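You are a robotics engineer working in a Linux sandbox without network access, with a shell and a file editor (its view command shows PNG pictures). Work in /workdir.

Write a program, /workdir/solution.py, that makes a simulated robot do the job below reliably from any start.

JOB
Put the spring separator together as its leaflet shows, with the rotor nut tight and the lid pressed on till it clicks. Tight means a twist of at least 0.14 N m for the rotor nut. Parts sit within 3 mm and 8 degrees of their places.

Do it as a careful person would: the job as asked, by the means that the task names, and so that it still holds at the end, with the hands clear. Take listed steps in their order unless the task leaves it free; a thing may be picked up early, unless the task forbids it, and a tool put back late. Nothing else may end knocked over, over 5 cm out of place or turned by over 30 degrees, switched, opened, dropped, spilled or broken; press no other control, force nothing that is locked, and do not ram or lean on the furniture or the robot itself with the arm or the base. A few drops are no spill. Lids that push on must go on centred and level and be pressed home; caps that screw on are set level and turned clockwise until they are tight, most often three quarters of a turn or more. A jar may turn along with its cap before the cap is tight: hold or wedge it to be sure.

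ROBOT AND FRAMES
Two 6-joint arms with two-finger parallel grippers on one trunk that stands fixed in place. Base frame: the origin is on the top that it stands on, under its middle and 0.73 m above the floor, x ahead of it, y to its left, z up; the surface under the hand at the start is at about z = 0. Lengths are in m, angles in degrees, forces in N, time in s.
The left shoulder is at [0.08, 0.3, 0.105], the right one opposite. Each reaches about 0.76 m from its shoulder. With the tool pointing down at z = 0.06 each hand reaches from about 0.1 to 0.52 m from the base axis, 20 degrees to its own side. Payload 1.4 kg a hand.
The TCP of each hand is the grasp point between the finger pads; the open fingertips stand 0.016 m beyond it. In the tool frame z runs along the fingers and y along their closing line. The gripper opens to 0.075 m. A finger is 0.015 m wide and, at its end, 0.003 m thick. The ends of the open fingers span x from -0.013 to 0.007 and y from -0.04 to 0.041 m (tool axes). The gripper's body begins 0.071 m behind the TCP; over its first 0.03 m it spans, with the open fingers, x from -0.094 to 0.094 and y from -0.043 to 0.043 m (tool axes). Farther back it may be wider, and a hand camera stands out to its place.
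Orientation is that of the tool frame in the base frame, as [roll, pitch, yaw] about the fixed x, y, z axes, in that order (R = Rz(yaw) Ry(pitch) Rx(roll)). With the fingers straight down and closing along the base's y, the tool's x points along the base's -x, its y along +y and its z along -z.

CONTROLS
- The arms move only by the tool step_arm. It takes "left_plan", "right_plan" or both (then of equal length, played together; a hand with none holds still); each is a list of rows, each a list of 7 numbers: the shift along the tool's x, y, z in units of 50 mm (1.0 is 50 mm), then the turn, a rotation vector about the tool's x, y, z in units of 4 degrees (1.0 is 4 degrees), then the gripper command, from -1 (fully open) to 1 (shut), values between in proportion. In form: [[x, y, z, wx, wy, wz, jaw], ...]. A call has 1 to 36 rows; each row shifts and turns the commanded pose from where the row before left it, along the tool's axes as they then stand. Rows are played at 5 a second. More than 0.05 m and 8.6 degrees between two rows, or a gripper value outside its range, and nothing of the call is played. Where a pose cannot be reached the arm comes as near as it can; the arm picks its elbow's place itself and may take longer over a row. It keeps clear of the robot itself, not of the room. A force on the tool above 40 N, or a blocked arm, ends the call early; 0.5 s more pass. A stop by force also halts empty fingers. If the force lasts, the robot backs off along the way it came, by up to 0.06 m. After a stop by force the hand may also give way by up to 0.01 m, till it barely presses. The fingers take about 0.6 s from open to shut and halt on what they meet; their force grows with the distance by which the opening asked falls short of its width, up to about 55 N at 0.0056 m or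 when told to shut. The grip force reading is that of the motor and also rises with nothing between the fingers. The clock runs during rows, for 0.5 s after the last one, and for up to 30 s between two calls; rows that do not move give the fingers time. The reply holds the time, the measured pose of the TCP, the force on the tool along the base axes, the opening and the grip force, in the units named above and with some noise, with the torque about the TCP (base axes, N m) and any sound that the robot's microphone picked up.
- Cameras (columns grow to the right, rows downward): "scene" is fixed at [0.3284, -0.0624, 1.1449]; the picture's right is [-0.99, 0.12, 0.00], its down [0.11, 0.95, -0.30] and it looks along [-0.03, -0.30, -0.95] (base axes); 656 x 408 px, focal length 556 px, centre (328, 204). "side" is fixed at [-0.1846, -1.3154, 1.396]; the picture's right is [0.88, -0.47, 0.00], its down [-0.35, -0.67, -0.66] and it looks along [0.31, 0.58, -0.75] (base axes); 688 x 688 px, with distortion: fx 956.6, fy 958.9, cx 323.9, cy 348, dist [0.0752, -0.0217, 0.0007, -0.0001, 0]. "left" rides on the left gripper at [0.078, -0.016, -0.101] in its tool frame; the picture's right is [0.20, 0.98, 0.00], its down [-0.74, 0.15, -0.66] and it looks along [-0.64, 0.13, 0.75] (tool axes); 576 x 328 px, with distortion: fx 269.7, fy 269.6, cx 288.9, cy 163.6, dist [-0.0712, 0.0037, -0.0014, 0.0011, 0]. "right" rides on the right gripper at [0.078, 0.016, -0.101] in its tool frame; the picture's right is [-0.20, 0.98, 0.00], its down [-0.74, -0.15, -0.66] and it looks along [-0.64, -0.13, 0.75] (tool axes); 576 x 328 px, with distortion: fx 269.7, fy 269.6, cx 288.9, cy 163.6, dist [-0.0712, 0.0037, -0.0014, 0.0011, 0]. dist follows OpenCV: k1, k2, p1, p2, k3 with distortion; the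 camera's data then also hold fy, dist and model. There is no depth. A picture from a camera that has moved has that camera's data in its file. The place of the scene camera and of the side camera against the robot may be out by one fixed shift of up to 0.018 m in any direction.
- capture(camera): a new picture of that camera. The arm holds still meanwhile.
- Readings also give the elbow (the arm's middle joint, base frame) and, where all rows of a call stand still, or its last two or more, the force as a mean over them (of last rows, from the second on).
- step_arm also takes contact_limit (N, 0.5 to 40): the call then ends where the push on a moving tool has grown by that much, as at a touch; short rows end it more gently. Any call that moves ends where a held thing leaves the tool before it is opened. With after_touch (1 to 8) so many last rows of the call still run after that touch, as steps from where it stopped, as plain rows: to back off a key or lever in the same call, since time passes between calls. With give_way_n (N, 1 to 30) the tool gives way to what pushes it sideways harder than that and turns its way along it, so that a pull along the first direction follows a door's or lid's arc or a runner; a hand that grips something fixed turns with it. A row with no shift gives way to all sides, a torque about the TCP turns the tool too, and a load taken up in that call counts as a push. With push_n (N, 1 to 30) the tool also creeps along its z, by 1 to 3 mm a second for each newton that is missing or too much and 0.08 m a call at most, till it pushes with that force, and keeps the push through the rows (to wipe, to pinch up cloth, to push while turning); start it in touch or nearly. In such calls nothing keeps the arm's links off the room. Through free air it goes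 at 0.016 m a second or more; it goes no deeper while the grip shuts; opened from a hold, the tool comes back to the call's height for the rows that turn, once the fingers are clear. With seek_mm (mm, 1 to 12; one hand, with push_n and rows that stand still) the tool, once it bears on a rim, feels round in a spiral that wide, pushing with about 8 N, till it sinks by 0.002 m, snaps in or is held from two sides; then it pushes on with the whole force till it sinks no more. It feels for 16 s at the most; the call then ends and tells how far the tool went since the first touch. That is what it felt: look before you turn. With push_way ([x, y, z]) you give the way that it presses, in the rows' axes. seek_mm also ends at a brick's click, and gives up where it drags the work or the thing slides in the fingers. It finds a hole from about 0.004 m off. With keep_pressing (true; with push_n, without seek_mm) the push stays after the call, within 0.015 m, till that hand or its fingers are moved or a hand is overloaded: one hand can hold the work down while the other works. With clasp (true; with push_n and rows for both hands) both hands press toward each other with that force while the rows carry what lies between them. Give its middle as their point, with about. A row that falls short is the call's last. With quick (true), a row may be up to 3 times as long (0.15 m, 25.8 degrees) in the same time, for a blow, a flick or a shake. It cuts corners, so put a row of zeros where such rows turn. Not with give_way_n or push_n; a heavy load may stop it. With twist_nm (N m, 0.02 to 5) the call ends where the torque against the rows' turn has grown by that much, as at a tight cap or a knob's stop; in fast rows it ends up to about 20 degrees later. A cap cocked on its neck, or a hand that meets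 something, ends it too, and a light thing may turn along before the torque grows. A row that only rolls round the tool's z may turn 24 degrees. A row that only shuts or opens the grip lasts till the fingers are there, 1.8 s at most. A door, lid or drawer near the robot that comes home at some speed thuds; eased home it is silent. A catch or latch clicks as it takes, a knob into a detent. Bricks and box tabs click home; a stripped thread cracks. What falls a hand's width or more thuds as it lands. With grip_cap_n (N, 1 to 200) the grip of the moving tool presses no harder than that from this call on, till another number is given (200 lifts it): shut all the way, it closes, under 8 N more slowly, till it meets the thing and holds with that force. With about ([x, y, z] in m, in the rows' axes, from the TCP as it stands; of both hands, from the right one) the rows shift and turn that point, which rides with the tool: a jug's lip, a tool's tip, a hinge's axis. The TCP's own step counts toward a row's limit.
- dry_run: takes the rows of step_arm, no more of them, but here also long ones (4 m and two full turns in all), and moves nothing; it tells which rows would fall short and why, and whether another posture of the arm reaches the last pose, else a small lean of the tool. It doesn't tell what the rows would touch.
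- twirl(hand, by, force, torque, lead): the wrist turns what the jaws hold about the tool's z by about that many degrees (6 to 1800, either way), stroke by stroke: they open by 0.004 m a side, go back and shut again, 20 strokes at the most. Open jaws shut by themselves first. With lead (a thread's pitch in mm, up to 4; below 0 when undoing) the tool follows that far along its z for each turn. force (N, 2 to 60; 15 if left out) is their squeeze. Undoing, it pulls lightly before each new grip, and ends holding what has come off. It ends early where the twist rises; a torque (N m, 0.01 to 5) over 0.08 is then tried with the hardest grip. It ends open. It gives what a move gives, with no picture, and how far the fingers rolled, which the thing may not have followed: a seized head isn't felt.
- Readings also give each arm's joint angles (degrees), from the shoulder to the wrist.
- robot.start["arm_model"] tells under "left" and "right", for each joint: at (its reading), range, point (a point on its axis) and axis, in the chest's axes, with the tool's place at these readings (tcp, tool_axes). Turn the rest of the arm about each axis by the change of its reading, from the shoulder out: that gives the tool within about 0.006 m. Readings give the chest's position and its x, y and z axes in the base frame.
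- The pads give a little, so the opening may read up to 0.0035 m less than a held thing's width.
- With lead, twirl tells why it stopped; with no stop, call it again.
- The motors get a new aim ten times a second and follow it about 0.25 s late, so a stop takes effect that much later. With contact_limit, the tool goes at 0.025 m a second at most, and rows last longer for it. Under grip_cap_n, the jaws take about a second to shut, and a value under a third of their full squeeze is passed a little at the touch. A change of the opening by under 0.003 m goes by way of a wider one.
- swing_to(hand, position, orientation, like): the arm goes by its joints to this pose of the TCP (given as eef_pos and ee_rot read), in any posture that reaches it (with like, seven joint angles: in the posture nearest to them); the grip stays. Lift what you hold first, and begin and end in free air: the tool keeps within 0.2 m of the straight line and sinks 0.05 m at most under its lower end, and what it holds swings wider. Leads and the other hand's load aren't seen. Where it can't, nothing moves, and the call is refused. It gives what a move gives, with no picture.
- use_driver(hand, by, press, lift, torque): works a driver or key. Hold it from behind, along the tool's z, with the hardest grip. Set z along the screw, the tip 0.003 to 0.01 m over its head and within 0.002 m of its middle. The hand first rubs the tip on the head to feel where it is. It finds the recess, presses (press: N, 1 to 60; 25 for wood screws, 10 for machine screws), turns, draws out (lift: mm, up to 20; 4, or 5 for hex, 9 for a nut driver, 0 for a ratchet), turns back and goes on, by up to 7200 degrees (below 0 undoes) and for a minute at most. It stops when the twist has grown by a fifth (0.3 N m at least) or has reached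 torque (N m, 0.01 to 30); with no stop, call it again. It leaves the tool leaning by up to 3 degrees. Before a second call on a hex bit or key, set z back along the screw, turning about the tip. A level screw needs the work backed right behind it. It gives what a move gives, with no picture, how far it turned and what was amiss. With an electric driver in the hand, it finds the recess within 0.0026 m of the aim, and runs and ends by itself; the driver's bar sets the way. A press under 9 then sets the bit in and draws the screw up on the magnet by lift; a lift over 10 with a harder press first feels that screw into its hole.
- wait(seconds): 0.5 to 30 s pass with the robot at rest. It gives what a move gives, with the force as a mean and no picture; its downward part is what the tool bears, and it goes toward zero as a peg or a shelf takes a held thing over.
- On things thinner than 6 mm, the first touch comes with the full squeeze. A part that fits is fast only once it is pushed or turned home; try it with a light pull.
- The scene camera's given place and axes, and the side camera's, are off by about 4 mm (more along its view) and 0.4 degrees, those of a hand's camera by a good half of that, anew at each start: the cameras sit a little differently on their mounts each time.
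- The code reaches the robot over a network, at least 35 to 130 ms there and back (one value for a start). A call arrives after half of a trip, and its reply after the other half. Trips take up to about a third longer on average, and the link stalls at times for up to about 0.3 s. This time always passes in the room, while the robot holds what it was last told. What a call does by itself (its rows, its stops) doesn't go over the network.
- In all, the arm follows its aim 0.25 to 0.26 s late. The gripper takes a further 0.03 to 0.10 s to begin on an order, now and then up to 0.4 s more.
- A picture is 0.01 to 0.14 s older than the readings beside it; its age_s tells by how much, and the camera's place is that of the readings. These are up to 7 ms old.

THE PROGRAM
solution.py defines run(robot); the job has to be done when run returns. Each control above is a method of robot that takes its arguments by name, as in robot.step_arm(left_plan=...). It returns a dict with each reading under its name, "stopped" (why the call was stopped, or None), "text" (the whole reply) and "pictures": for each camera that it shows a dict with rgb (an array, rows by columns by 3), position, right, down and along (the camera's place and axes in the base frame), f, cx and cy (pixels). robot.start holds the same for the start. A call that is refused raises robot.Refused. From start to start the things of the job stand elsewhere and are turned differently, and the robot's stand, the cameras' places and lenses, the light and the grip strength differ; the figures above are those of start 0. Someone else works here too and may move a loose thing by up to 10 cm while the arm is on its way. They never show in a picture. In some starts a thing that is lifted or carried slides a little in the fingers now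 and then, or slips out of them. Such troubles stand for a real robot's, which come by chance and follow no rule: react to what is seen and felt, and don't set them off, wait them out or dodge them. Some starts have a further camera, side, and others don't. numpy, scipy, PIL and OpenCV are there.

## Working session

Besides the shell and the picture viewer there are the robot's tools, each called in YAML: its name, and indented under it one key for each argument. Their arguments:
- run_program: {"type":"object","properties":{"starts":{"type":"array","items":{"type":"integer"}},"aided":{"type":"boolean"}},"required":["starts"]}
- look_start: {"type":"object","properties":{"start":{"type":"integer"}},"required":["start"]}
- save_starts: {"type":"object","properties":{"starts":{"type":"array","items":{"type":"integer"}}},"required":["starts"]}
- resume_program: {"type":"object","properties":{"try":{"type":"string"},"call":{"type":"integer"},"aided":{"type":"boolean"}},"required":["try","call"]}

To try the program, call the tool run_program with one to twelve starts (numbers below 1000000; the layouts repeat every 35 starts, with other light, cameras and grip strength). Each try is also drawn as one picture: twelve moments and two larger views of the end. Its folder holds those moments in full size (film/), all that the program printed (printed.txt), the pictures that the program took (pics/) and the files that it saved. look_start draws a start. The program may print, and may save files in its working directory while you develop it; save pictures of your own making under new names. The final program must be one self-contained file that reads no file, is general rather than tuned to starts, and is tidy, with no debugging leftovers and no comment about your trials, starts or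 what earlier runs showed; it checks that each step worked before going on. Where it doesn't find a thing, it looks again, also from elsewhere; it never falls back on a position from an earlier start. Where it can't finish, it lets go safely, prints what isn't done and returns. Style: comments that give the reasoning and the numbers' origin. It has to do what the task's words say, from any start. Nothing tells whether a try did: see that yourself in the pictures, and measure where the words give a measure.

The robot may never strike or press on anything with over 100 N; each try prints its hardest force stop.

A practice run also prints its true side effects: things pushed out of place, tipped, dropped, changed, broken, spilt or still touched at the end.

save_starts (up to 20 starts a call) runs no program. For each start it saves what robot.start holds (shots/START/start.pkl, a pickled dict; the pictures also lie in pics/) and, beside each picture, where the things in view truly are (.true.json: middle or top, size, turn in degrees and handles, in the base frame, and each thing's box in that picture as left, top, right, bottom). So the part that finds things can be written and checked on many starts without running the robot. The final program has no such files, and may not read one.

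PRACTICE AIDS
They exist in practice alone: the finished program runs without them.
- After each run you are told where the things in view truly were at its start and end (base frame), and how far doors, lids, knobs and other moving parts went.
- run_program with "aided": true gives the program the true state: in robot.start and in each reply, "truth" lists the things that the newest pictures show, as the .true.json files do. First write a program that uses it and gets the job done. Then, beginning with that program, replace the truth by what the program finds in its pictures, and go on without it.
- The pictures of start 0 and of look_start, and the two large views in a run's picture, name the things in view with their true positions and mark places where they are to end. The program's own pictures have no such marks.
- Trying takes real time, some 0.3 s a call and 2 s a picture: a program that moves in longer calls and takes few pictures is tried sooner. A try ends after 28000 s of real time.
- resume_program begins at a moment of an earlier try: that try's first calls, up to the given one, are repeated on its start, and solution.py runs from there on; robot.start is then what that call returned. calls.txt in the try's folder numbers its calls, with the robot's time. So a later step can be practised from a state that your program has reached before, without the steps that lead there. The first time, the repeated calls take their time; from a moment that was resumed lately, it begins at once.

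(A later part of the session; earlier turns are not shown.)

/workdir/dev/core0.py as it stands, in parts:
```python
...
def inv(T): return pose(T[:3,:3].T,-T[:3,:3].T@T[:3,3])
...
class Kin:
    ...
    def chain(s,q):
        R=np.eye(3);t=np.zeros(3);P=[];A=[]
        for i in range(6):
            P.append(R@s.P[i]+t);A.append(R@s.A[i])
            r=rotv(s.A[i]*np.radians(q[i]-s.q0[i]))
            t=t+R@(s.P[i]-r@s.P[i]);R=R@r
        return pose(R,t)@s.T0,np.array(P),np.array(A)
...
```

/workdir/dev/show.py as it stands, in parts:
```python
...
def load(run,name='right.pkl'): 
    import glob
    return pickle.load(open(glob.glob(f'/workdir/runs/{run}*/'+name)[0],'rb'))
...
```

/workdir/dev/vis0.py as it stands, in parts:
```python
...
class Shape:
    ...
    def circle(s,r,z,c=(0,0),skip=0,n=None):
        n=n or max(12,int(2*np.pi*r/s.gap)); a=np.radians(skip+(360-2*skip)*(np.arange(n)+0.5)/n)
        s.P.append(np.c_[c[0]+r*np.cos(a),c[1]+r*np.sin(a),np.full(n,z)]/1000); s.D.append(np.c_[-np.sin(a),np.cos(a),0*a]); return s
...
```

View /workdir/dev/m.png

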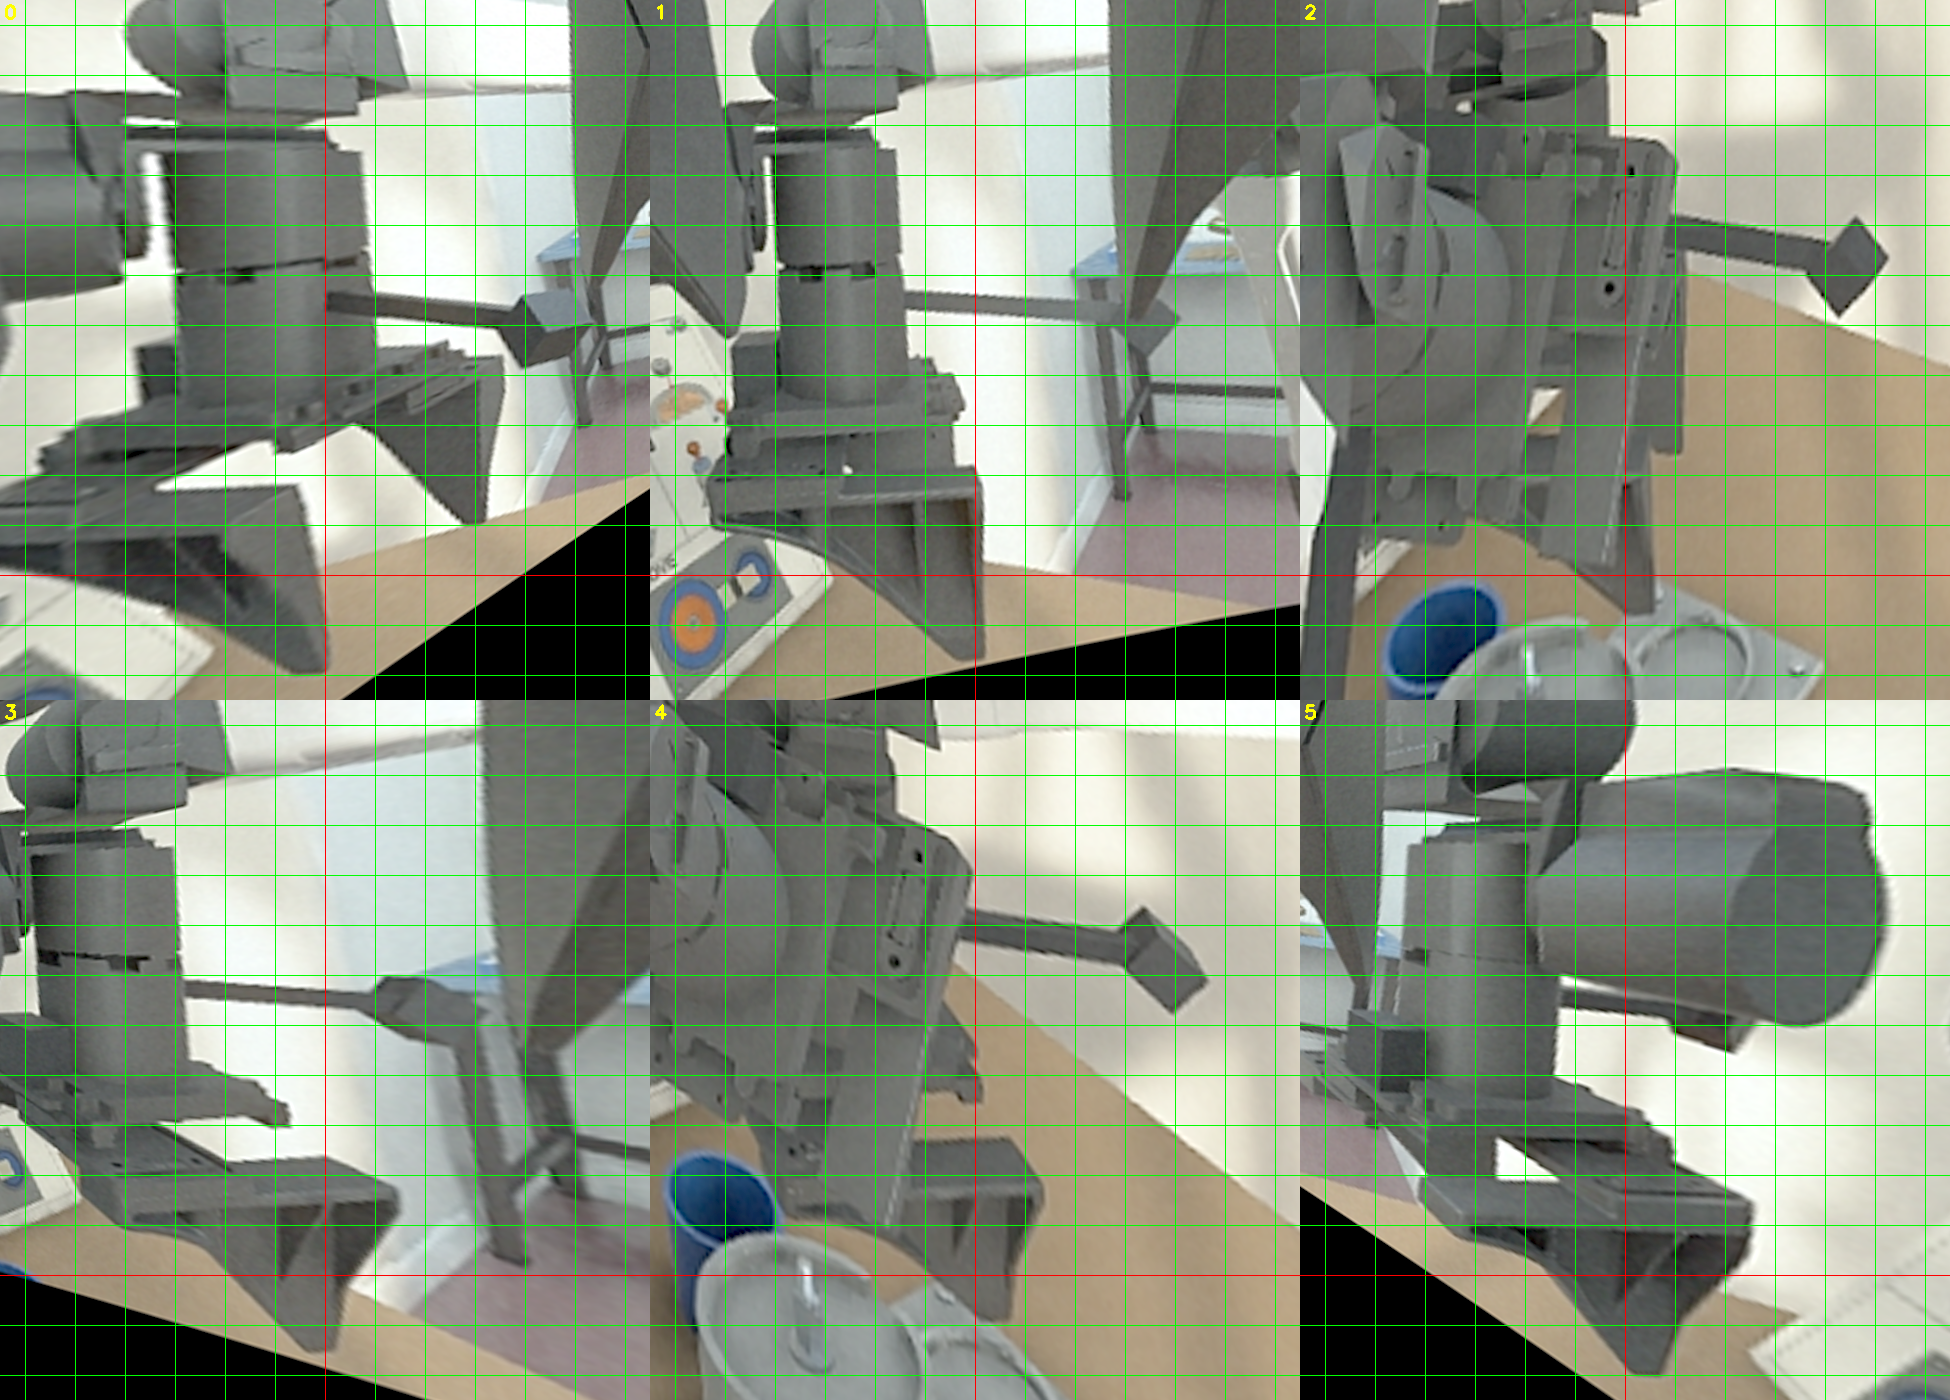

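```bash
mkdir -p /workdir/src; cd /workdir/src
cat > p1_math.py <<'E'
"""Put the spring separator together: cup, rotor, nut, drum, gate, lid, hopper.

The program keeps a model of every part and fits it to the edges in its
pictures. The same fits tell how far each arm truly is from its readings, which
is what lets it enter fits of under a millimetre.

Lengths are in mm and angles in degrees, except in the calls to the robot.
Poses are 4 x 4 matrices; most helpers also take stacks of them.
"""
from functools import cached_property

import cv2
import numpy as np
from scipy.spatial import ConvexHull
from scipy.spatial.transform import Rotation

X, Y, Z = np.eye(3)


class Setback(Exception):
    """A step did not work; the caller may look again and retry."""


# ---------------------------------------------------------------- poses

def motion(twist):
    """The pose with this shift (first three) and rotation vector (last three)."""
    twist = np.asarray(twist, float)
    T = np.zeros(twist.shape[:-1] + (4, 4))
    turns = Rotation.from_rotvec(twist[..., 3:].reshape(-1, 3), degrees=True)
    T[..., :3, :3] = turns.as_matrix().reshape(twist.shape[:-1] + (3, 3))
    T[..., :3, 3] = twist[..., :3]
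    T[..., 3, 3] = 1
    return T


def twist_of(T):
    turns = Rotation.from_matrix(T[..., :3, :3].reshape(-1, 3, 3)).as_rotvec(degrees=True)
    return np.concatenate([T[..., :3, 3], turns.reshape(T.shape[:-2] + (3,))], -1)


def shift(by):
    by = np.asarray(by, float)
    return motion(np.concatenate([by, 0 * by], -1))


def turn(axis, angle):
    by = np.asarray(angle, float)[..., None] * axis
    return motion(np.concatenate([0 * by, by], -1))


def frame(axes, metres):
    """The pose with these three axes (rounded, so made square again) at this place."""
    T = shift(1000 * np.asarray(metres))
    T[:3, :3] = Rotation.from_matrix(np.transpose(axes)).as_matrix()
    return T


def inverse(T):
    return np.linalg.inv(T)


def apply(T, points):
    return points @ np.swapaxes(T[..., :3, :3], -1, -2) + T[..., None, :3, 3]


def length(v):
    return np.linalg.norm(v, axis=-1)


def unit(v):
    return v / np.maximum(length(v), 1e-12)[..., None]


def angle_between(a, b):
    return np.degrees(np.arccos(np.clip((a * b).sum(-1), -1, 1)))


def between(A, B, parts):
    """Poses on the straight way from A to B, at these parts of it."""
    step = twist_of(inverse(A) @ B)
    return A @ motion(np.multiply.outer(parts, step))


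DOWN = turn(Y, 180)  # fingers down, closing along y, the camera toward -x


E
cat > p2_shapes.py <<'E'
# ---------------------------------------------------------------- shapes

class Shape:
    """Turned profiles and convex blocks, with points along their sharp edges."""

    def __init__(self, pitch=2.0):
        self.pitch = pitch
        self.points, self.tangents = np.zeros((0, 3)), np.zeros((0, 3))
        self.cones = np.zeros((0, 6))  # centre x, y, then r, z at both ends
        self.profiles, self.blocks = [], []
        self.low, self.high = np.full(3, np.inf), np.full(3, -np.inf)

    def _edge(self, points, tangents):
        self.points = np.vstack([self.points, points])
        self.tangents = np.vstack([self.tangents, np.broadcast_to(tangents, points.shape)])

    def _enclose(self, corners):
        self.low = np.minimum(self.low, np.min(corners, 0))
        self.high = np.maximum(self.high, np.max(corners, 0))

    def lines(self, corners):
        for a, b in zip(np.array(corners[:-1], float), np.array(corners[1:], float)):
            n = max(1, round(length(b - a) / self.pitch))
            self._edge(a + np.outer((np.arange(n) + 0.5) / n, b - a), unit(b - a))
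        return self

    def loop(self, corners):
        return self.lines(corners + corners[:1])

    def turned(self, profile, at=(0, 0), smooth=(), gap=0):
        """A closed (r, z) profile; its corners are edges, but for `smooth` ones and a `gap` toward +x."""
        self.profiles.append((np.array(at), np.array(profile, float)))
        for i, ((r, z), end) in enumerate(zip(profile, profile[1:] + profile[:1])):
            self._enclose([(at[0] - r, at[1] - r, z), (at[0] + r, at[1] + r, z)])
            if r or end[0]:
                self.cones = np.vstack([self.cones, [*at, r, z, *end]])
            if r and i not in smooth:
                n = max(12, round(2 * np.pi * r / self.pitch))
                a = np.radians(gap + (360 - 2 * gap) * (np.arange(n) + 0.5) / n)
                self._edge(np.c_[at[0] + r * np.cos(a), at[1] + r * np.sin(a), z + 0 * a],
                           np.c_[-np.sin(a), np.cos(a), 0 * a])
        return self

    def block(self, corners):
        self._enclose(corners)
        self.blocks.append(np.unique(ConvexHull(corners).equations.round(6), axis=0))
        return self

    def box(self, xs, ys, zs, yaw=0):
        corners = apply(turn(Z, yaw), np.array([(x, y, z) for x in xs for y in ys for z in zs], float))
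        for i in range(8):
            for bit in (1, 2, 4):
                if not i & bit:
                    self.lines([corners[i], corners[i + bit]])
        return self.block(corners)

    @property
    def middle(self):
        return (self.low + self.high) / 2

    @property
    def radius(self):
        return length(self.high - self.low) / 2

    def edges(self, eye):
        """The sharp edges and the flanks of the round walls, as seen from `eye`."""
        points, tangents = [self.points], [self.tangents]
        for x, y, r0, z0, r1, z1 in self.cones[self.cones[:, 5] - self.cones[:, 3] > 2]:
            slope = (r1 - r0) / (z1 - z0)
            cosine = (r0 + slope * (eye[2] - z0)) / np.hypot(eye[0] - x, eye[1] - y)
            if abs(cosine) < 1:
                z = np.arange(z0 + self.pitch / 2, z1, self.pitch) - z0
                for a in np.arctan2(eye[1] - y, eye[0] - x) + np.arccos(cosine) * np.array([-1, 1]):
                    out = np.array([np.cos(a), np.sin(a), 0])
                    points.append([x, y, z0] + r0 * out + np.outer(z, Z + slope * out))
                    tangents.append(np.tile(unit(Z + slope * out), (len(z), 1)))
        return np.vstack(points), np.vstack(tangents)

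    def hides(self, eye, points):
        """Which points have this shape between them and the eye."""
        way, far = unit(points - eye), length(points - eye) - 0.8
        hidden = np.zeros(len(points), bool)
        with np.errstate(all='ignore'):
            for x, y, r0, z0, r1, z1 in self.cones:
                ex, ey = eye[0] - x, eye[1] - y
                if z0 == z1:
                    t = (z0 - eye[2]) / way[:, 2]
                    r = np.hypot(ex + t * way[:, 0], ey + t * way[:, 1])
                    hidden |= (t > 0) & (t < far) & ((r - r0) * (r - r1) < 0)
                    continue
                slope = (r1 - r0) / (z1 - z0)
                r = r0 + slope * (eye[2] - z0)
                a = 1 - (1 + slope ** 2) * way[:, 2] ** 2
                b = way @ [ex, ey, -slope * r]
                root = np.sqrt(b * b - a * (ex * ex + ey * ey - r * r))
                for t in ((-b - root) / a, (-b + root) / a):
                    z = eye[2] + t * way[:, 2]
                    hidden |= (t > 0) & (t < far) & ((z - z0) * (z - z1) < 0)
            for planes in self.blocks:
                slant = way @ planes[:, :3].T
                t = -(planes[:, :3] @ eye + planes[:, 3]) / slant
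                enter, leave = np.where(slant < 0, t, 0).max(1), np.where(slant > 0, t, np.inf).min(1)
                hidden |= (enter < leave) & (enter < far)
        return hidden

    def distance(self, points):
        """How far the points are outside the shape (negative inside)."""
        best = np.full(len(points), np.inf)
        for at, a in self.profiles:
            p = np.c_[length(points[:, :2] - at), points[:, 2]][:, None] - a
            side = np.roll(a, -1, 0) - a
            along = np.clip((p * side).sum(-1) / (side * side).sum(-1), 0, 1)
            crosses = (p[..., 1] >= 0) != (p[..., 1] >= side[:, 1])
            left = (side[:, 0] * p[..., 1] - side[:, 1] * p[..., 0]) * side[:, 1] > 0
            inside = (crosses & left).sum(1) % 2
            best = np.minimum(best, length(p - along[..., None] * side).min(1) * (1 - 2 * inside))
        for planes in self.blocks:
            d = points @ planes[:, :3].T + planes[:, 3]
            best = np.minimum(best, length(np.maximum(d, 0)) + np.minimum(d.max(1), 0))
        return best


# The sizes were measured on the parts by fitting these models to close pictures
# from many sides. Each model stands upright, with z = 0 at its foot.

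def base_shape():
    """The origin is under the shaft; +x points to the cup's ring and the notch."""
    s = Shape().box((-54.2, 134.2), (-51.6, 51.6), (0, 5.5))
    s.turned([(0, 5.5), (47, 5.5), (47, 78), (42.7, 78), (41, 76), (41, 70), (0, 70)], smooth=(4,), gap=12)
    for y in (-1, 1):
        s.lines([(41.9, 8.1 * y, 78), (46.2, 8.9 * y, 78)])
        for x in (-45.3, 125.3):
            s.turned([(0, 5.5), (3.5, 5.5), (3.5, 8.5), (0, 8.5)], at=(x, 42.7 * y), smooth=(1,))
    s.turned([(26, 5.5), (30.5, 5.5), (30.5, 12), (27.5, 12), (26, 10)], at=(98, 0), smooth=(3,))
    s.turned([(0, 70), (9, 70), (9, 73), (0, 73)])
    s.box((-4, 4), (-4, 4), (73, 95))
    return s.turned([(0, 95), (3, 95), (3, 108.8), (0, 108.8)])


def cup_shape():
    return Shape().turned([(0, 0), (24.6, 0), (27.5, 55), (24.4, 55), (21.5, 3), (0, 3)], smooth=(4,))


def rotor_shape():
    s = Shape(1.5).turned([(0, 0), (32, 0), (32, 3.9), (10, 3.9), (10, 25.8), (0, 25.8)])
    s.loop([(4.36 * x, 4.36 * y, 25.8) for x, y in ((1, 1), (-1, 1), (-1, -1), (1, -1))])
    for yaw in (0, 90, 180, 270):
        s.box((9, 30.9), (-1.4, 1.4), (3.9, 12.7), yaw)
    return s


def nut_shape():
    return Shape(1.2).turned([(3.1, 0), (11.8, 0), (11.8, 13.7), (3.1, 13.7)], smooth=(0,))


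def drum_shape():
    """+x runs along the chute; the key sits under its root."""
    s = Shape().turned([(37.5, 0), (40, 0), (40, 62), (37.5, 62)])
    s.box((38, 104), (-12, 12), (26, 47.5)).box((38, 47.1), (-6.6, 6.6), (0, 14))
    return s.loop([(68 + 2.2 * x, 9.1 * y, 47.5) for x, y in ((1, 1), (-1, 1), (-1, -1), (1, -1))])


def gate_shape():
    """The blade is thin along x and has an eye near its end."""
    s = Shape(1.2).box((-5.6, 5.6), (-10.8, 10.8), (21.7, 37)).box((-1.5, 1.5), (-8.3, 8.3), (0, 21.7))
    for x in (-1.5, 1.5):
        s.loop([(x, 3.3 * np.cos(a), 6.3 + 3.3 * np.sin(a)) for a in np.arange(12) * np.pi / 6])
    return s


def lid_shape():
    return Shape().turned([(11.3, 0), (36, 0), (36, 7.2), (42, 7.2), (42, 11), (16, 11), (16, 27),
                           (12.5, 27), (11.3, 25.4)], smooth=(0, 2, 7))


def hopper_shape():
    return Shape(1.5).turned([(7.6, 0), (10.2, 0), (10.2, 14.5), (14.8, 14.5), (14.8, 18.6), (28, 36),
                              (28, 46), (24.9, 46), (24.9, 36), (7.6, 18.9)], smooth=(0, 2, 4))


def rest_shape():
    return Shape().box((-19.8, 19.8), (1.75, 17.9), (0, 13.8)).box((-19.8, 19.8), (-17.9, -1.75), (0, 13.8))


def leaflet_shape():
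    """An A3 sheet that leans back toward +x on its stand; the origin is under its lower edge."""
    sheet = [(0, -210, 1), (0, 210, 1), (135, 210, 265), (135, -210, 265)]
    return Shape(8).loop(sheet).block(sheet + [(193, -210, 0), (193, 210, 0)])


E
cat > p3_view.py <<'E'
# ---------------------------------------------------------------- pictures

# Colours as log(red / green), log(blue / green) and log(green), each less the
# table's in the same picture, which takes out the camera's cast and exposure.
# Each entry holds the middle and the spread of the three.
COLOURS = {
    'table': ((0, 0, 0), (0.06, 0.09, 0.45)),
    'blue': ((-0.9, 0.95, -0.4), (0.40, 0.35, 0.9)),
    'orange': ((0.45, -0.40, -0.2), (0.20, 0.35, 0.9)),
    'grey': ((-0.27, 0.34, 0.1), (0.09, 0.13, 0.45)),
    'steel': ((-0.24, 0.30, 0.3), (0.10, 0.14, 0.55)),
    'cream': ((-0.21, 0.19, 0.35), (0.07, 0.12, 0.45)),
    'black': ((-0.24, 0.30, -0.9), (0.14, 0.20, 0.35)),
    'paper': ((-0.24, 0.28, 0.6), (0.08, 0.12, 0.35)),
    'wood': ((0.08, -0.08, -0.1), (0.08, 0.12, 0.6)),
}
FAR = 3000.0  # beyond everything on the table


class View:
    """One picture. `rig` and `joints` say where it was taken; all poses here are in the camera's frame."""

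    def __init__(self, picture, rig, joints):
        self.rig, self.joints = rig, joints
        self.rgb = picture['rgb'].astype(np.float32)
        self.size = np.array(self.rgb.shape[1::-1])
        self.focal = np.array([picture['f'], picture.get('fy', picture['f'])])
        self.centre = np.array([picture['cx'], picture['cy']]) - 0.5  # counted from a pixel's middle
        self.lens = np.array(picture.get('dist', np.zeros(5)), float)
        self.robot_depth = np.full(self.rgb.shape[:2], FAR, np.float32)
        self.tints = {}

    @property
    def pose(self):
        return self.rig.camera(self.joints, self.rig.errors)

    def project(self, points):
        depth = np.where(points[..., 2] > 10, points[..., 2], np.nan)
        x, y = points[..., 0] / depth, points[..., 1] / depth
        k1, k2, p1, p2, k3 = self.lens
        r = x * x + y * y
        gain = np.where(r < 3, 1 + r * (k1 + r * (k2 + r * k3)), np.nan)  # the lens model folds back far out
        return np.stack([x * gain + 2 * p1 * x * y + p2 * (r + 2 * x * x),
                         y * gain + 2 * p2 * x * y + p1 * (r + 2 * y * y)], -1) * self.focal + self.centre

    def rays(self, pixels):
        flat = ((np.asarray(pixels, float) - self.centre) / self.focal).reshape(-1, 1, 2)
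        flat = cv2.undistortPoints(flat, np.eye(3), self.lens).reshape(-1, 2)
        return unit(np.c_[flat, np.ones(len(flat))])

    def on_level(self, pixels, height):
        """Where the pixels' rays meet the level plane at this height, in the base frame."""
        pose = self.pose
        rays = self.rays(pixels) @ pose[:3, :3].T
        return pose[:3, 3] + rays * ((pose[2, 3] - height) / np.maximum(-rays[:, 2:], 1e-3))

    def shows(self, points):
        """Which points lie in the picture and not behind the robot."""
        pixels = np.nan_to_num(self.project(points), nan=-1)
        inside = ((pixels > 3) & (pixels < self.size - 4)).all(-1)
        u, v = np.round(pixels * inside[:, None]).astype(int).T
        return inside & (length(points) < self.robot_depth[v, u])

    def cover_balls(self, centres, radii):
        pixels, far = self.project(centres), length(centres)
        for i in np.argsort(-far):
            if far[i] > 2 * radii[i] and np.isfinite(pixels[i]).all():
                size = radii[i] * self.focal[0] / centres[i, 2]
                cv2.circle(self.robot_depth, tuple(pixels[i].astype(int)), int(size) + 1, float(far[i]), -1)

    def cover_block(self, corners, margin):
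        pixels = self.project(corners)
        outline = cv2.convexHull(pixels[np.isfinite(pixels).all(1)].astype(np.int32))
        cv2.fillConvexPoly(self.robot_depth, outline, 0)
        cv2.polylines(self.robot_depth, [outline], True, 0, 2 * margin)

    @cached_property
    def sharp(self):
        """Log brightness, so that an edge counts the same in shade and in sun; 20 keeps the grain of black down."""
        return np.log(cv2.GaussianBlur(self.rgb, (0, 0), 0.6) + 20)

    @cached_property
    def hues(self):
        red, green, blue = np.moveaxis(np.log(cv2.GaussianBlur(self.rgb, (0, 0), 0.9) + 8), -1, 0)
        hues = np.dstack([red - green, blue - green, green])
        spots = apply(inverse(self.pose), TABLE_GRID)
        u, v = np.round(self.project(spots[self.shows(spots)])).astype(int).T
        found = hues[v, u]
        brown = found[(found[:, 0] - found[:, 1] > 0.3) & (np.abs(found[:, 0] - 0.25) < 0.2)]
        return hues - (np.median(brown, 0) if len(brown) > 10 else (0.25, -0.33, 4.7))

    def tint(self, colour):
        """From 0 to 1, how well each pixel has this colour."""
        if colour not in self.tints:
            middle, spread = np.float32(COLOURS[colour])
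            off = (((self.hues - middle) / spread) ** 2).sum(-1)
            self.tints[colour] = (1 / (1 + (off / 6) ** 3)).astype(np.float32)
        return self.tints[colour]

    @cached_property
    def ridges(self):
        """From 0 to 1, how clearly an edge crosses each pixel, for eight directions of its normal."""
        image = cv2.GaussianBlur(self.sharp, (0, 0), 0.7)
        gx, gy = cv2.Sobel(image, -1, 1, 0) / 8, cv2.Sobel(image, -1, 0, 1) / 8
        slopes = np.float32([length(gx * np.cos(a) + gy * np.sin(a)) for a in np.arange(8) * np.pi / 8])
        clear = np.maximum(slopes - np.roll(slopes, 4, 0), 0)
        return clear / (clear + 0.04)

    def outline(self, shape, pose, others):
        """The edge points to be seen: on the shape, in the picture, their normals there, and their share of all."""
        eye = inverse(pose)[:3, 3]
        points, tangents = shape.edges(eye)
        # Points closer than two pixels would only repeat each other.
        stride = max(1, round(2 * length(eye - shape.middle) / (shape.pitch * self.focal[0])))
        points, tangents = points[::stride], tangents[::stride]
        keep = np.flatnonzero(~shape.hides(eye, points))
        whole = max(len(keep), 1)
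        keep = keep[self.shows(apply(pose, points[keep]))]
        keep = keep[~hidden_by(others, apply(pose, points[keep]))]
        pixels = self.project(apply(pose, points[keep]))
        along = unit(self.project(apply(pose, points[keep] + 0.1 * tangents[keep])) - pixels)
        return points[keep], pixels, np.c_[-along[:, 1], along[:, 0]], len(keep) / whole

    def sweep(self, thing, pose, others, reach):
        """Slide the model over the picture by up to `reach` pixels; gives the best score and that shift."""
        _, pixels, normals, _ = self.outline(thing.shape, pose, others)
        if len(pixels) < 12:
            return 0.0, np.zeros(2)
        some = slice(None, None, 1 + len(pixels) // 200)
        pixels, normals = pixels[some], normals[some]
        sides = np.vstack([pixels + 2 * normals, pixels - 2 * normals])
        back = inverse(pose)
        on = thing.shape.hides(back[:3, 3], apply(back, FAR * self.rays(sides)))
        steps = np.arange(-reach, reach + 1, 1 + reach // 25)

        def mean(layers, layer, spots):
            u, v = (np.clip(np.round(spots[:, i, None] + steps).astype(int), 0, self.size[i] - 1) for i in (0, 1))
            return layers[layer[:, None, None], v[:, :, None], u[:, None, :]].sum(0) / max(len(spots), 1)

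        way = np.round(np.arctan2(normals[:, 1], normals[:, 0]) * 8 / np.pi).astype(int) % 8
        tint, first = self.tint(thing.colour)[None], np.zeros(1, int)
        colour = mean(tint, first, sides[on]) - 0.7 * mean(tint, first, sides[~on])
        score = 0.65 * mean(self.ridges, way, pixels) + 0.35 * colour
        row, column = np.unravel_index(score.argmax(), score.shape)
        return float(score.max()), steps[[column, row]]

    def nearest_edges(self, pixels, normals, width):
        """How far along each normal the likeliest edge lies, and how strong it is."""
        t = np.arange(-np.ceil(2.5 * width) - 1, np.ceil(2.5 * width) + 1.01, 0.5)
        profile = 0
        for aside in (-1, 0, 1):
            grid = np.float32((pixels + aside * normals[:, ::-1] * [-1, 1])[:, None] + t[:, None] * normals[:, None])
            profile = profile + cv2.remap(self.sharp, grid, None, cv2.INTER_LINEAR, borderMode=cv2.BORDER_REPLICATE)
        # Back from the log: an edge lies where the plain brightness is half way.
        level = np.exp(profile / 3)
        slope = length((level[:, 2:] - level[:, :-2]) / level.mean(1, keepdims=True))
        before, peak, after, t = slope[:, :-2], slope[:, 1:-1], slope[:, 2:], t[2:-2]
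        merit = np.where((peak >= before) & (peak > after), np.sqrt(peak) * np.exp(-0.5 * (t / width) ** 2), 0)
        pick = np.arange(len(pixels)), merit.argmax(1)
        found = merit[pick] > 0
        bend = np.minimum(before[pick] - 2 * peak[pick] + after[pick], -1e-9)
        return t[pick[1]] + 0.25 * found * (before[pick] - after[pick]) / bend, peak[pick] * found

    def align(self, shape, pose, others, doubt, widths=(3, 3, 2, 1.5, 1, 1)):
        """Pull the model onto the picture's edges; `doubt` is the covariance of `pose`, in the shape's frame."""
        start, firmness = pose, inverse(doubt)
        for width in widths:
            points, pixels, normals, share = self.outline(shape, pose, others)
            if len(points) < 12:
                return None
            gaps, strength = self.nearest_edges(pixels, normals, width)
            nudged = self.project(apply(pose @ motion(0.01 * np.eye(6)), points))
            J = np.nan_to_num(((nudged - pixels) * normals).sum(-1).T) / 0.01
            step, home = np.zeros(6), twist_of(inverse(pose) @ start)
            for _ in range(4):
                weight = np.minimum(strength / 0.12, 1) / (1 + ((gaps - J @ step) / (0.5 * width)) ** 2) / width ** 2
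                H, b = J.T @ (J * weight[:, None]), J.T @ (weight * gaps)
                step = np.linalg.solve(H + firmness, b + firmness @ home)
            pose = pose @ motion(step)
        matched = np.mean((np.abs(gaps - J @ step) < 0.7) & (strength > 0.03))
        return Fit(self, pose, H, b - H @ step, matched, share, len(points))


class Fit:
    """A model on a picture: its pose, and what the edges alone say about it (cost x'Hx - 2b'x for a twist x)."""

    def __init__(self, view, pose, H, b, matched, share, count):
        self.view, self.pose, self.H, self.b = view, pose, H, b
        self.matched, self.share, self.count = matched, share, count


def hidden_by(others, points):
    """Which points (camera frame) lie behind one of the other (shape, pose) pairs."""
    hidden, ways = np.zeros(len(points), bool), unit(points)
    for shape, pose in others:
        middle = apply(pose, shape.middle[None])[0]
        near = length(np.cross(ways, middle)) < shape.radius
        if near.any():
            back = inverse(pose)
            hidden[near] |= shape.hides(back[:3, 3], apply(back, points[near]))
    return hidden


# The part of the table that the two arms can reach, every 20 mm.
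TABLE_GRID = np.array([(x, y, 0.0) for x in range(0, 661, 20) for y in range(-720, 501, 20)])


E
cat > p4_arm.py <<'E'
# ---------------------------------------------------------------- cameras and arms

class FixedCamera:
    """The scene or side camera: up to 18 mm and about 0.4 degrees from its given place."""

    def __init__(self, name, picture):
        self.name = name
        self.given = frame([picture['right'], picture['down'], picture['along']], picture['position'])
        self.spread = np.array([10, 10, 10, 0.4, 0.4, 0.4])
        self.errors = np.zeros(6)

    def camera(self, joints, errors):
        return self.given @ motion(errors + 0 * joints)


def finger_points():
    """One finger, with y counted outward from its pad: a plate, 12 mm wide and 3 thick at the tip.

    Its front edge is straight, its back slants at 45 degrees and it thickens
    toward the root, as side pictures of the gripper show.
    """
    points = []
    for z in (16, 13, 10, 6, 2, -3, -9, -16, -24, -32, -42, -52, -60):
        back = np.interp(-z, [-16, 32, 42], [-9, -58, -92])
        thick = np.interp(-z, [-16, 17, 52], [3, 10, 27])
        for x in np.linspace(back, 4, 2 + int((4 - back) / (5 if z > -10 else 10))):
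            points += [(x, 0, z), (x, thick, z)]
    return np.array(points)


FINGER = finger_points()
TIP = 16       # the fingertips, beyond the TCP
WIDEST = 75    # the full opening
PALM = np.array([(x, y, -72, 15) for x in (-82, -58, -34, -10) for y in (-40, -14, 14, 40)]
                + [(-44, 0, z, 31) for z in (-100, -130, -160, -190)])


class Chain:
    """The kinematics of one arm as its readings have them."""

    def __init__(self, start, side):
        model, chest = start['arm_model'][side], np.array(start['chest position'])
        real = [i for i, (low, high) in enumerate(model['range']) if high > low]
        self.at, self.limits = np.array(model['at'])[real], np.array(model['range'])[real]
        self.points = P = 1000 * (np.array(model['point'])[real] + chest)
        self.axes = A = unit(np.array(model['axis'])[real])
        self.tool = frame(model['tool_axes'], np.array(model['tcp']) + chest)
        # A turning base, three parallel hinges, and two wrist axes that meet: this has a closed inverse.
        wrist = P[5] + A[5] * ((P[4] - P[5]) @ A[5])
        self.wrist = apply(inverse(self.tool), wrist[None])[0]
        out = unit((wrist - P[0]) * [1, 1, 0])
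        across = np.cross(Z, out)
        self.shoulder = (P[1] - P[0]) @ out, P[1][2]
        self.links = [length(np.cross(P[i + 1] - P[i], across)) for i in (1, 2)]
        self.links.append(abs((wrist - P[3]) @ np.cross(across, A[4])))
        pointing = self.tool[:3, 2]
        self.signs = np.sign([A[0] @ Z, *(A[1:4] @ across), A[4] @ np.cross(pointing, across), A[5] @ pointing])
        self.zero = self.at - self.signs * self._angles(self.tool)
        # Balls that hold the links, each with the joint that carries it; the wrist's motor stands out along its axis.
        balls = [(0, P[0] * [1, 1, 0] + h * Z, 42) for h in (30, 70, 110)]
        balls += [(i, P[i] + t * (P[i + 1] - P[i]), 38) for i in (1, 2) for t in np.linspace(0, 1, 7)]
        balls += [(3, wrist + d * unit(P[4] - wrist), 33) for d in (45, 75)]
        self.carriers, self.balls, self.radii = map(np.array, zip(*balls))

    def _angles(self, T):
        R = T[..., :3, :3]
        wrist = T[..., :3, 3] + R @ self.wrist - self.points[0] * [1, 1, 0]
        out = unit(wrist * [1, 1, 0])
        across, pointing = np.cross(Z, out), R[..., 2]
        pitch = np.arctan2((pointing * out).sum(-1), -pointing[..., 2])
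        aside = np.arcsin(np.clip((pointing * across).sum(-1), -1, 1))
        upper, fore, last = self.links
        r = length(wrist[..., :2]) - last * np.sin(pitch) - self.shoulder[0]
        h = wrist[..., 2] + last * np.cos(pitch) - self.shoulder[1]
        span = np.hypot(r, h)
        with np.errstate(invalid='ignore'):
            lift = np.arctan2(r, h) - np.arccos((upper ** 2 + span ** 2 - fore ** 2) / (2 * upper * span))
            elbow = np.arccos((span ** 2 - upper ** 2 - fore ** 2) / (2 * upper * fore))
        hinge = out * np.cos(pitch)[..., None] + Z * np.sin(pitch)[..., None]
        roll = np.arctan2((R[..., 1] * hinge).sum(-1), -(R[..., 0] * hinge).sum(-1))
        swing = np.arctan2(out[..., 1], out[..., 0])
        return np.degrees(np.stack([swing, lift, elbow, np.pi - pitch - lift - elbow, aside, roll], -1))

    def joints_for(self, T):
        """The joint angles for tool poses; NaN where the arm is too short."""
        return self.zero + self.signs * self._angles(T)

    def margin(self, joints):
        """Degrees to the nearest end of a joint."""
        return np.nan_to_num(np.minimum(joints - self.limits[:, 0], self.limits[:, 1] - joints).min(-1), nan=-99)

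    def moved(self, joints):
        """How each link has moved since the start."""
        F = turn(self.axes, joints - self.at)
        F[..., :3, 3] = self.points - (F[..., :3, :3] @ self.points[..., None])[..., 0]
        for i in range(1, 6):
            F[..., i, :, :] = F[..., i - 1, :, :] @ F[..., i, :, :]
        return F

    def forward(self, joints):
        return self.moved(joints)[..., 5, :, :] @ self.tool

    def loads(self, joints):
        """The torque of the arm's own weight on each joint (N m), from rough masses of the links."""
        F, P = self.moved(joints), self.points
        masses = np.array([0, 1.2, 1.0, 0.45, 0.4, 0.7])
        middles = np.vstack([(P[:-1] + P[1:]) / 2, apply(self.tool, np.array([[-40.0, 0, -100]]))])
        middles, points = (apply(F, p[:, None])[..., 0, :] for p in (middles, P))
        beyond = np.triu(np.ones((6, 6))) * masses
        levers = beyond @ middles - beyond.sum(1)[:, None] * points
        axes = (F[..., :3, :3] @ self.axes[..., None])[..., 0]
        return (axes * np.cross(levers, -9.81e-3 * Z)).sum(-1)


class Arm:
    """An arm with what is known of its errors. Poses here are true ones; the robot gets them as it reads them."""

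    # The errors, with how large they may be: the foot's shift and tilt, each
    # joint's zero, how much it gives per N m, and the camera's seat on the hand.
    FOOT, ZERO, GIVE, SEAT = slice(0, 6), slice(6, 12), slice(12, 18), slice(18, 24)
    spread = np.array([6, 6, 3, 0.6, 0.6, 0.01,
                       1, 1, 1, 3, 3, 3,
                       0.001, 0.1, 0.1, 0.4, 0.4, 0.4,
                       2, 2, 2, 0.4, 0.4, 0.4])

    def __init__(self, robot, side):
        self.robot, self.name = robot, side
        self.chain = Chain(robot.start, side)
        picture = robot.start['pictures'][side]
        self.seat = inverse(self.chain.tool) @ frame(
            [picture['right'], picture['down'], picture['along']], picture['position'])
        lens = self.seat[:3, 3] - 12 * self.seat[:3, 2]
        stalk = [(*(lens * [t, t, 1]), 8) for t in (0, 0.2, 0.4, 0.6)]
        self.body = np.vstack([PALM, stalk, [(*lens, 21)]])
        self.foot = self.chain.points[0] * [1, 1, 0]
        self.errors = np.zeros(len(self.spread))
        self.gap = WIDEST   # the opening that is asked for
        self.load = None    # the thing in the fingers
        self.grip = None    # and its pose in the tool's frame
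        self.read(robot.start)

    def read(self, reply):
        self.reply = reply
        R = Rotation.from_euler('xyz', reply[self.name + '_ee_rot'], degrees=True).as_matrix()
        self.joints = self.chain.joints_for(frame(R.T, reply[self.name + '_eef_pos']))
        self.opening = 1000 * reply[self.name + '_opening']
        self.force = np.array(reply[self.name + '_ft_force'])

    def _bent(self, joints, errors):
        return joints + errors[..., self.ZERO] + errors[..., self.GIVE] * self.chain.loads(joints)

    def _stand(self, errors):
        return shift(self.foot) @ motion(errors[..., self.FOOT]) @ shift(-self.foot)

    def tool(self, joints, errors=None):
        errors = self.errors if errors is None else errors
        return self._stand(errors) @ self.chain.forward(self._bent(joints, errors))

    def camera(self, joints, errors):
        return self.tool(joints, errors) @ self.seat @ motion(errors[..., self.SEAT])

    @property
    def pose(self):
        return self.tool(self.joints)

    @property
    def eye(self):
        """The camera's pose in the tool's frame."""
        return self.seat @ motion(self.errors[self.SEAT])

    def joints_for(self, T):
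        """The readings at which the tool truly is at T."""
        bent = self.chain.joints_for(inverse(self._stand(self.errors)) @ T)
        known = np.nan_to_num(bent)
        joints = known
        for _ in range(3):
            joints = joints + known - self._bent(joints, self.errors)
        return joints + 0 * bent

    def link_balls(self, joints):
        F = self._stand(self.errors) @ self.chain.moved(self._bent(joints, self.errors))
        return apply(F[..., self.chain.carriers, :, :], self.chain.balls[:, None])[..., 0, :]

    @staticmethod
    def fingers(gap):
        one = FINGER + gap / 2 * Y
        return one, one * [1, -1, 1]


E
cat > p5_world.py <<'E'
# ---------------------------------------------------------------- what is where

# How sure a place is, as a shift and a turn about the base axes.
STANDING = np.array([30, 30, 0.2, 0.2, 0.2, 30])   # flat on the table, anywhere
PROPPED = np.array([30, 30, 4, 8, 8, 30])          # perhaps on the edge of something
WOBBLE = np.array([0.2, 0.2, 0.2, 0.06, 0.06, 0.06])  # what the arm's error model leaves unexplained


class Spot:
    """One place of a thing, from being put there until being moved. Its pictures stay true for the arms' errors."""

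    def __init__(self, pose, spread):
        self.pose, self.first = pose, pose
        own = np.kron(np.eye(2), pose[:3, :3])
        self.firmness = own.T @ np.diag(1 / spread ** 2.0) @ own


class Thing:
    def __init__(self, name, shape, colour, period, lies=np.eye(4)):
        """It looks the same after a turn by `period` (0 if round); `lies` is how it rests on the table."""
        self.name, self.shape, self.colour, self.period, self.lies = name, shape, colour, period, lies
        self.spot = None

    @property
    def pose(self):
        return self.spot.pose

    @property
    def middle(self):
        return apply(self.pose, self.shape.middle[None])[0]


def adjoint(T):
    """Takes a small twist in T's own frame to the frame that T is given in."""
    R = T[:3, :3]
    return np.block([[R, np.radians(np.cross(T[:3, 3], R.T).T)], [np.zeros((3, 3)), R]])


class Survey:
    """All fits so far, solved together for the places of the things and the errors of the cameras and arms."""

    def __init__(self, rigs):
        self.rigs, self.spots, self.sightings = rigs, [], []
        self.solve()

    def add(self, fit, spot):
        if spot not in self.spots:
            self.spots.append(spot)
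        A = adjoint(inverse(fit.pose))
        keep = inverse(np.eye(6) + fit.H @ A @ np.diag(WOBBLE ** 2) @ A.T)
        values, vectors = np.linalg.eigh(keep @ fit.H)
        roots = np.sqrt(np.maximum(values, 1e-4))
        self.sightings.append((fit.view.rig, fit.view.joints, spot, fit.pose,
                               roots[:, None] * vectors.T, vectors.T @ keep @ fit.b / roots))

    def _columns(self, owner):
        first = 0
        for other in self.rigs + self.spots:
            size = 6 if isinstance(other, Spot) else len(other.errors)
            if other is owner:
                return np.arange(first, first + size)
            first += size

    @staticmethod
    def _offsets(rig, joints, places, seen):
        """The twist from each fit to where the survey has the thing, and its change with the rig's errors."""
        errors = rig.errors + 1e-3 * np.eye(len(rig.errors) + 1)[:, None, 1:]
        twists = twist_of(inverse(rig.camera(joints, errors) @ seen) @ places)
        return twists[0], np.moveaxis(twists[1:] - twists[0], 0, -1) / 1e-3

    def solve(self, rounds=2):
        size = sum(len(rig.errors) for rig in self.rigs) + 6 * len(self.spots)
        columns = {owner: self._columns(owner) for owner in self.rigs + self.spots}
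        for lap in range(rounds):
            H, b = np.zeros((size, size)), np.zeros(size)
            for spot in self.spots:
                H[np.ix_(columns[spot], columns[spot])] = spot.firmness
                b[columns[spot]] = spot.firmness @ twist_of(inverse(spot.pose) @ spot.first)
            for rig in self.rigs:
                H[columns[rig], columns[rig]] = 1 / rig.spread ** 2
                b[columns[rig]] = -rig.errors / rig.spread ** 2
                own = [sighting for sighting in self.sightings if sighting[0] is rig]
                if not own:
                    continue
                _, joints, spots, seen, roots, wanted = zip(*own)
                offsets, slopes = self._offsets(rig, np.array(joints), np.array([s.pose for s in spots]), np.array(seen))
                for i, (spot, root, target) in enumerate(zip(spots, roots, wanted)):
                    miss = target - root @ offsets[i]
                    J = np.hstack([root @ slopes[i], root])
                    # A fit that disagrees with all the rest is a wrong one; a new one gets its say first.
                    fresh = lap == 0 and own[i] is self.sightings[-1]
                    weight = 1 if fresh else 1 / (1 + miss @ miss / 30)
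                    both = np.r_[columns[rig], columns[spot]]
                    H[np.ix_(both, both)] += weight * J.T @ J
                    b[both] += weight * J.T @ miss
            self.covariance = inverse(H)
            step = self.covariance @ b
            for rig in self.rigs:
                rig.errors = rig.errors + step[columns[rig]]
            for spot in self.spots:
                spot.pose = spot.pose @ motion(step[columns[spot]])

    def doubt(self, view, spot):
        """The covariance of a spot's pose as this view should see it, in the thing's frame."""
        seen = inverse(view.pose) @ spot.pose
        slopes = self._offsets(view.rig, view.joints[None], spot.pose, seen)[1][0]
        A, rig = adjoint(inverse(seen)), self._columns(view.rig)
        doubt = A @ np.diag(WOBBLE ** 2) @ A.T
        if spot not in self.spots:
            return doubt + slopes @ self.covariance[np.ix_(rig, rig)] @ slopes.T + inverse(spot.firmness)
        J, both = np.hstack([slopes, np.eye(6)]), np.r_[rig, self._columns(spot)]
        return doubt + J @ self.covariance[np.ix_(both, both)] @ J.T


E
cat > ../dev/build.sh <<'E'
#!/bin/bash
cd /workdir; cat src/p[0-9]*.py > dev/sol.py
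E
chmod +x ../dev/build.sh; ../dev/build.sh; cd ..; cat > dev/t1.py <<'E'
import sys,pickle,time; sys.path.insert(0,'/workdir/dev')
from sol import *
np.set_printoptions(linewidth=200,suppress=True,precision=2)
class R: pass
r=R(); r.start=pickle.load(open('shots/0/start.pkl','rb'))
for side in ('left','right'):
    a=Arm(r,side); print(a.joints,r.start[side+'_joint angles'],a.chain.links)
    a.errors=np.random.randn(24)*a.spread
    q=a.joints+np.random.randn(5,6)*10
    print(np.abs(a.joints_for(a.tool(q))-q).max(), a.chain.loads(a.joints), a.link_balls(q).shape)
s=hopper_shape(); print(s.distance(np.array([[0,0,5.],[9,0,5],[40,0,40],[26,0,40],[0,0,60]])))
s=cup_shape(); print(s.distance(np.array([[0,0,1.],[9,0,5],[40,0,40],[26,0,50],[0,0,60]])))
T=motion([10,20,30,10,20,30]); x=np.array([.01,.02,.03,.01,-.02,.03]); print(100*twist_of(T@motion(x)@inverse(T)),100*adjoint(T)@x)
E
python3 dev/t1.py
```

```text
[ 0.37 25.7  75.63 80.06 89.89  0.37] [0.4, 25.7, 0.0, 75.7, 80.0, 89.9, 0.4] [np.float64(263.97776252776237), np.float64(252.3278223470031), np.float64(73.96604313160036)]
0.0072124627781704476 [ 0.    8.71  5.17  0.1   0.   -0.  ] (5, 19, 3)
[-78.61  17.23  85.91  76.83  90.32 -78.2 ] [-78.6, 17.2, 0.0, 86.0, 76.8, 90.3, -78.1] [np.float64(263.9966805124346), np.float64(252.2203912909161), np.float64(73.9514620128715)]
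0.0023579840119225537 [ 0.    7.65  5.23  0.16 -0.03  0.  ] (5, 19, 3)
[ 7.6  -1.2  12.   -1.1  28.57]
[-0.    2.   13.27 -1.23 24.91]
[ 2.44  3.13  1.77  2.83 -1.41  2.  ] [ 2.44  3.13  1.77  2.83 -1.41  2.  ]
```

```bash
cd /workdir; wc -l src/*; python3 dev/t1.py | tail -3
```

```text
   87 src/p1_math.py
  190 src/p2_shapes.py
  207 src/p3_view.py
  189 src/p4_arm.py
  114 src/p5_world.py
  787 total
[ 7.6  -1.2  12.   -1.1  28.57]
[-0.    2.   13.27 -1.23 24.91]
[ 2.44  3.13  1.77  2.83 -1.41  2.  ] [ 2.44  3.13  1.77  2.83 -1.41  2.  ]
```

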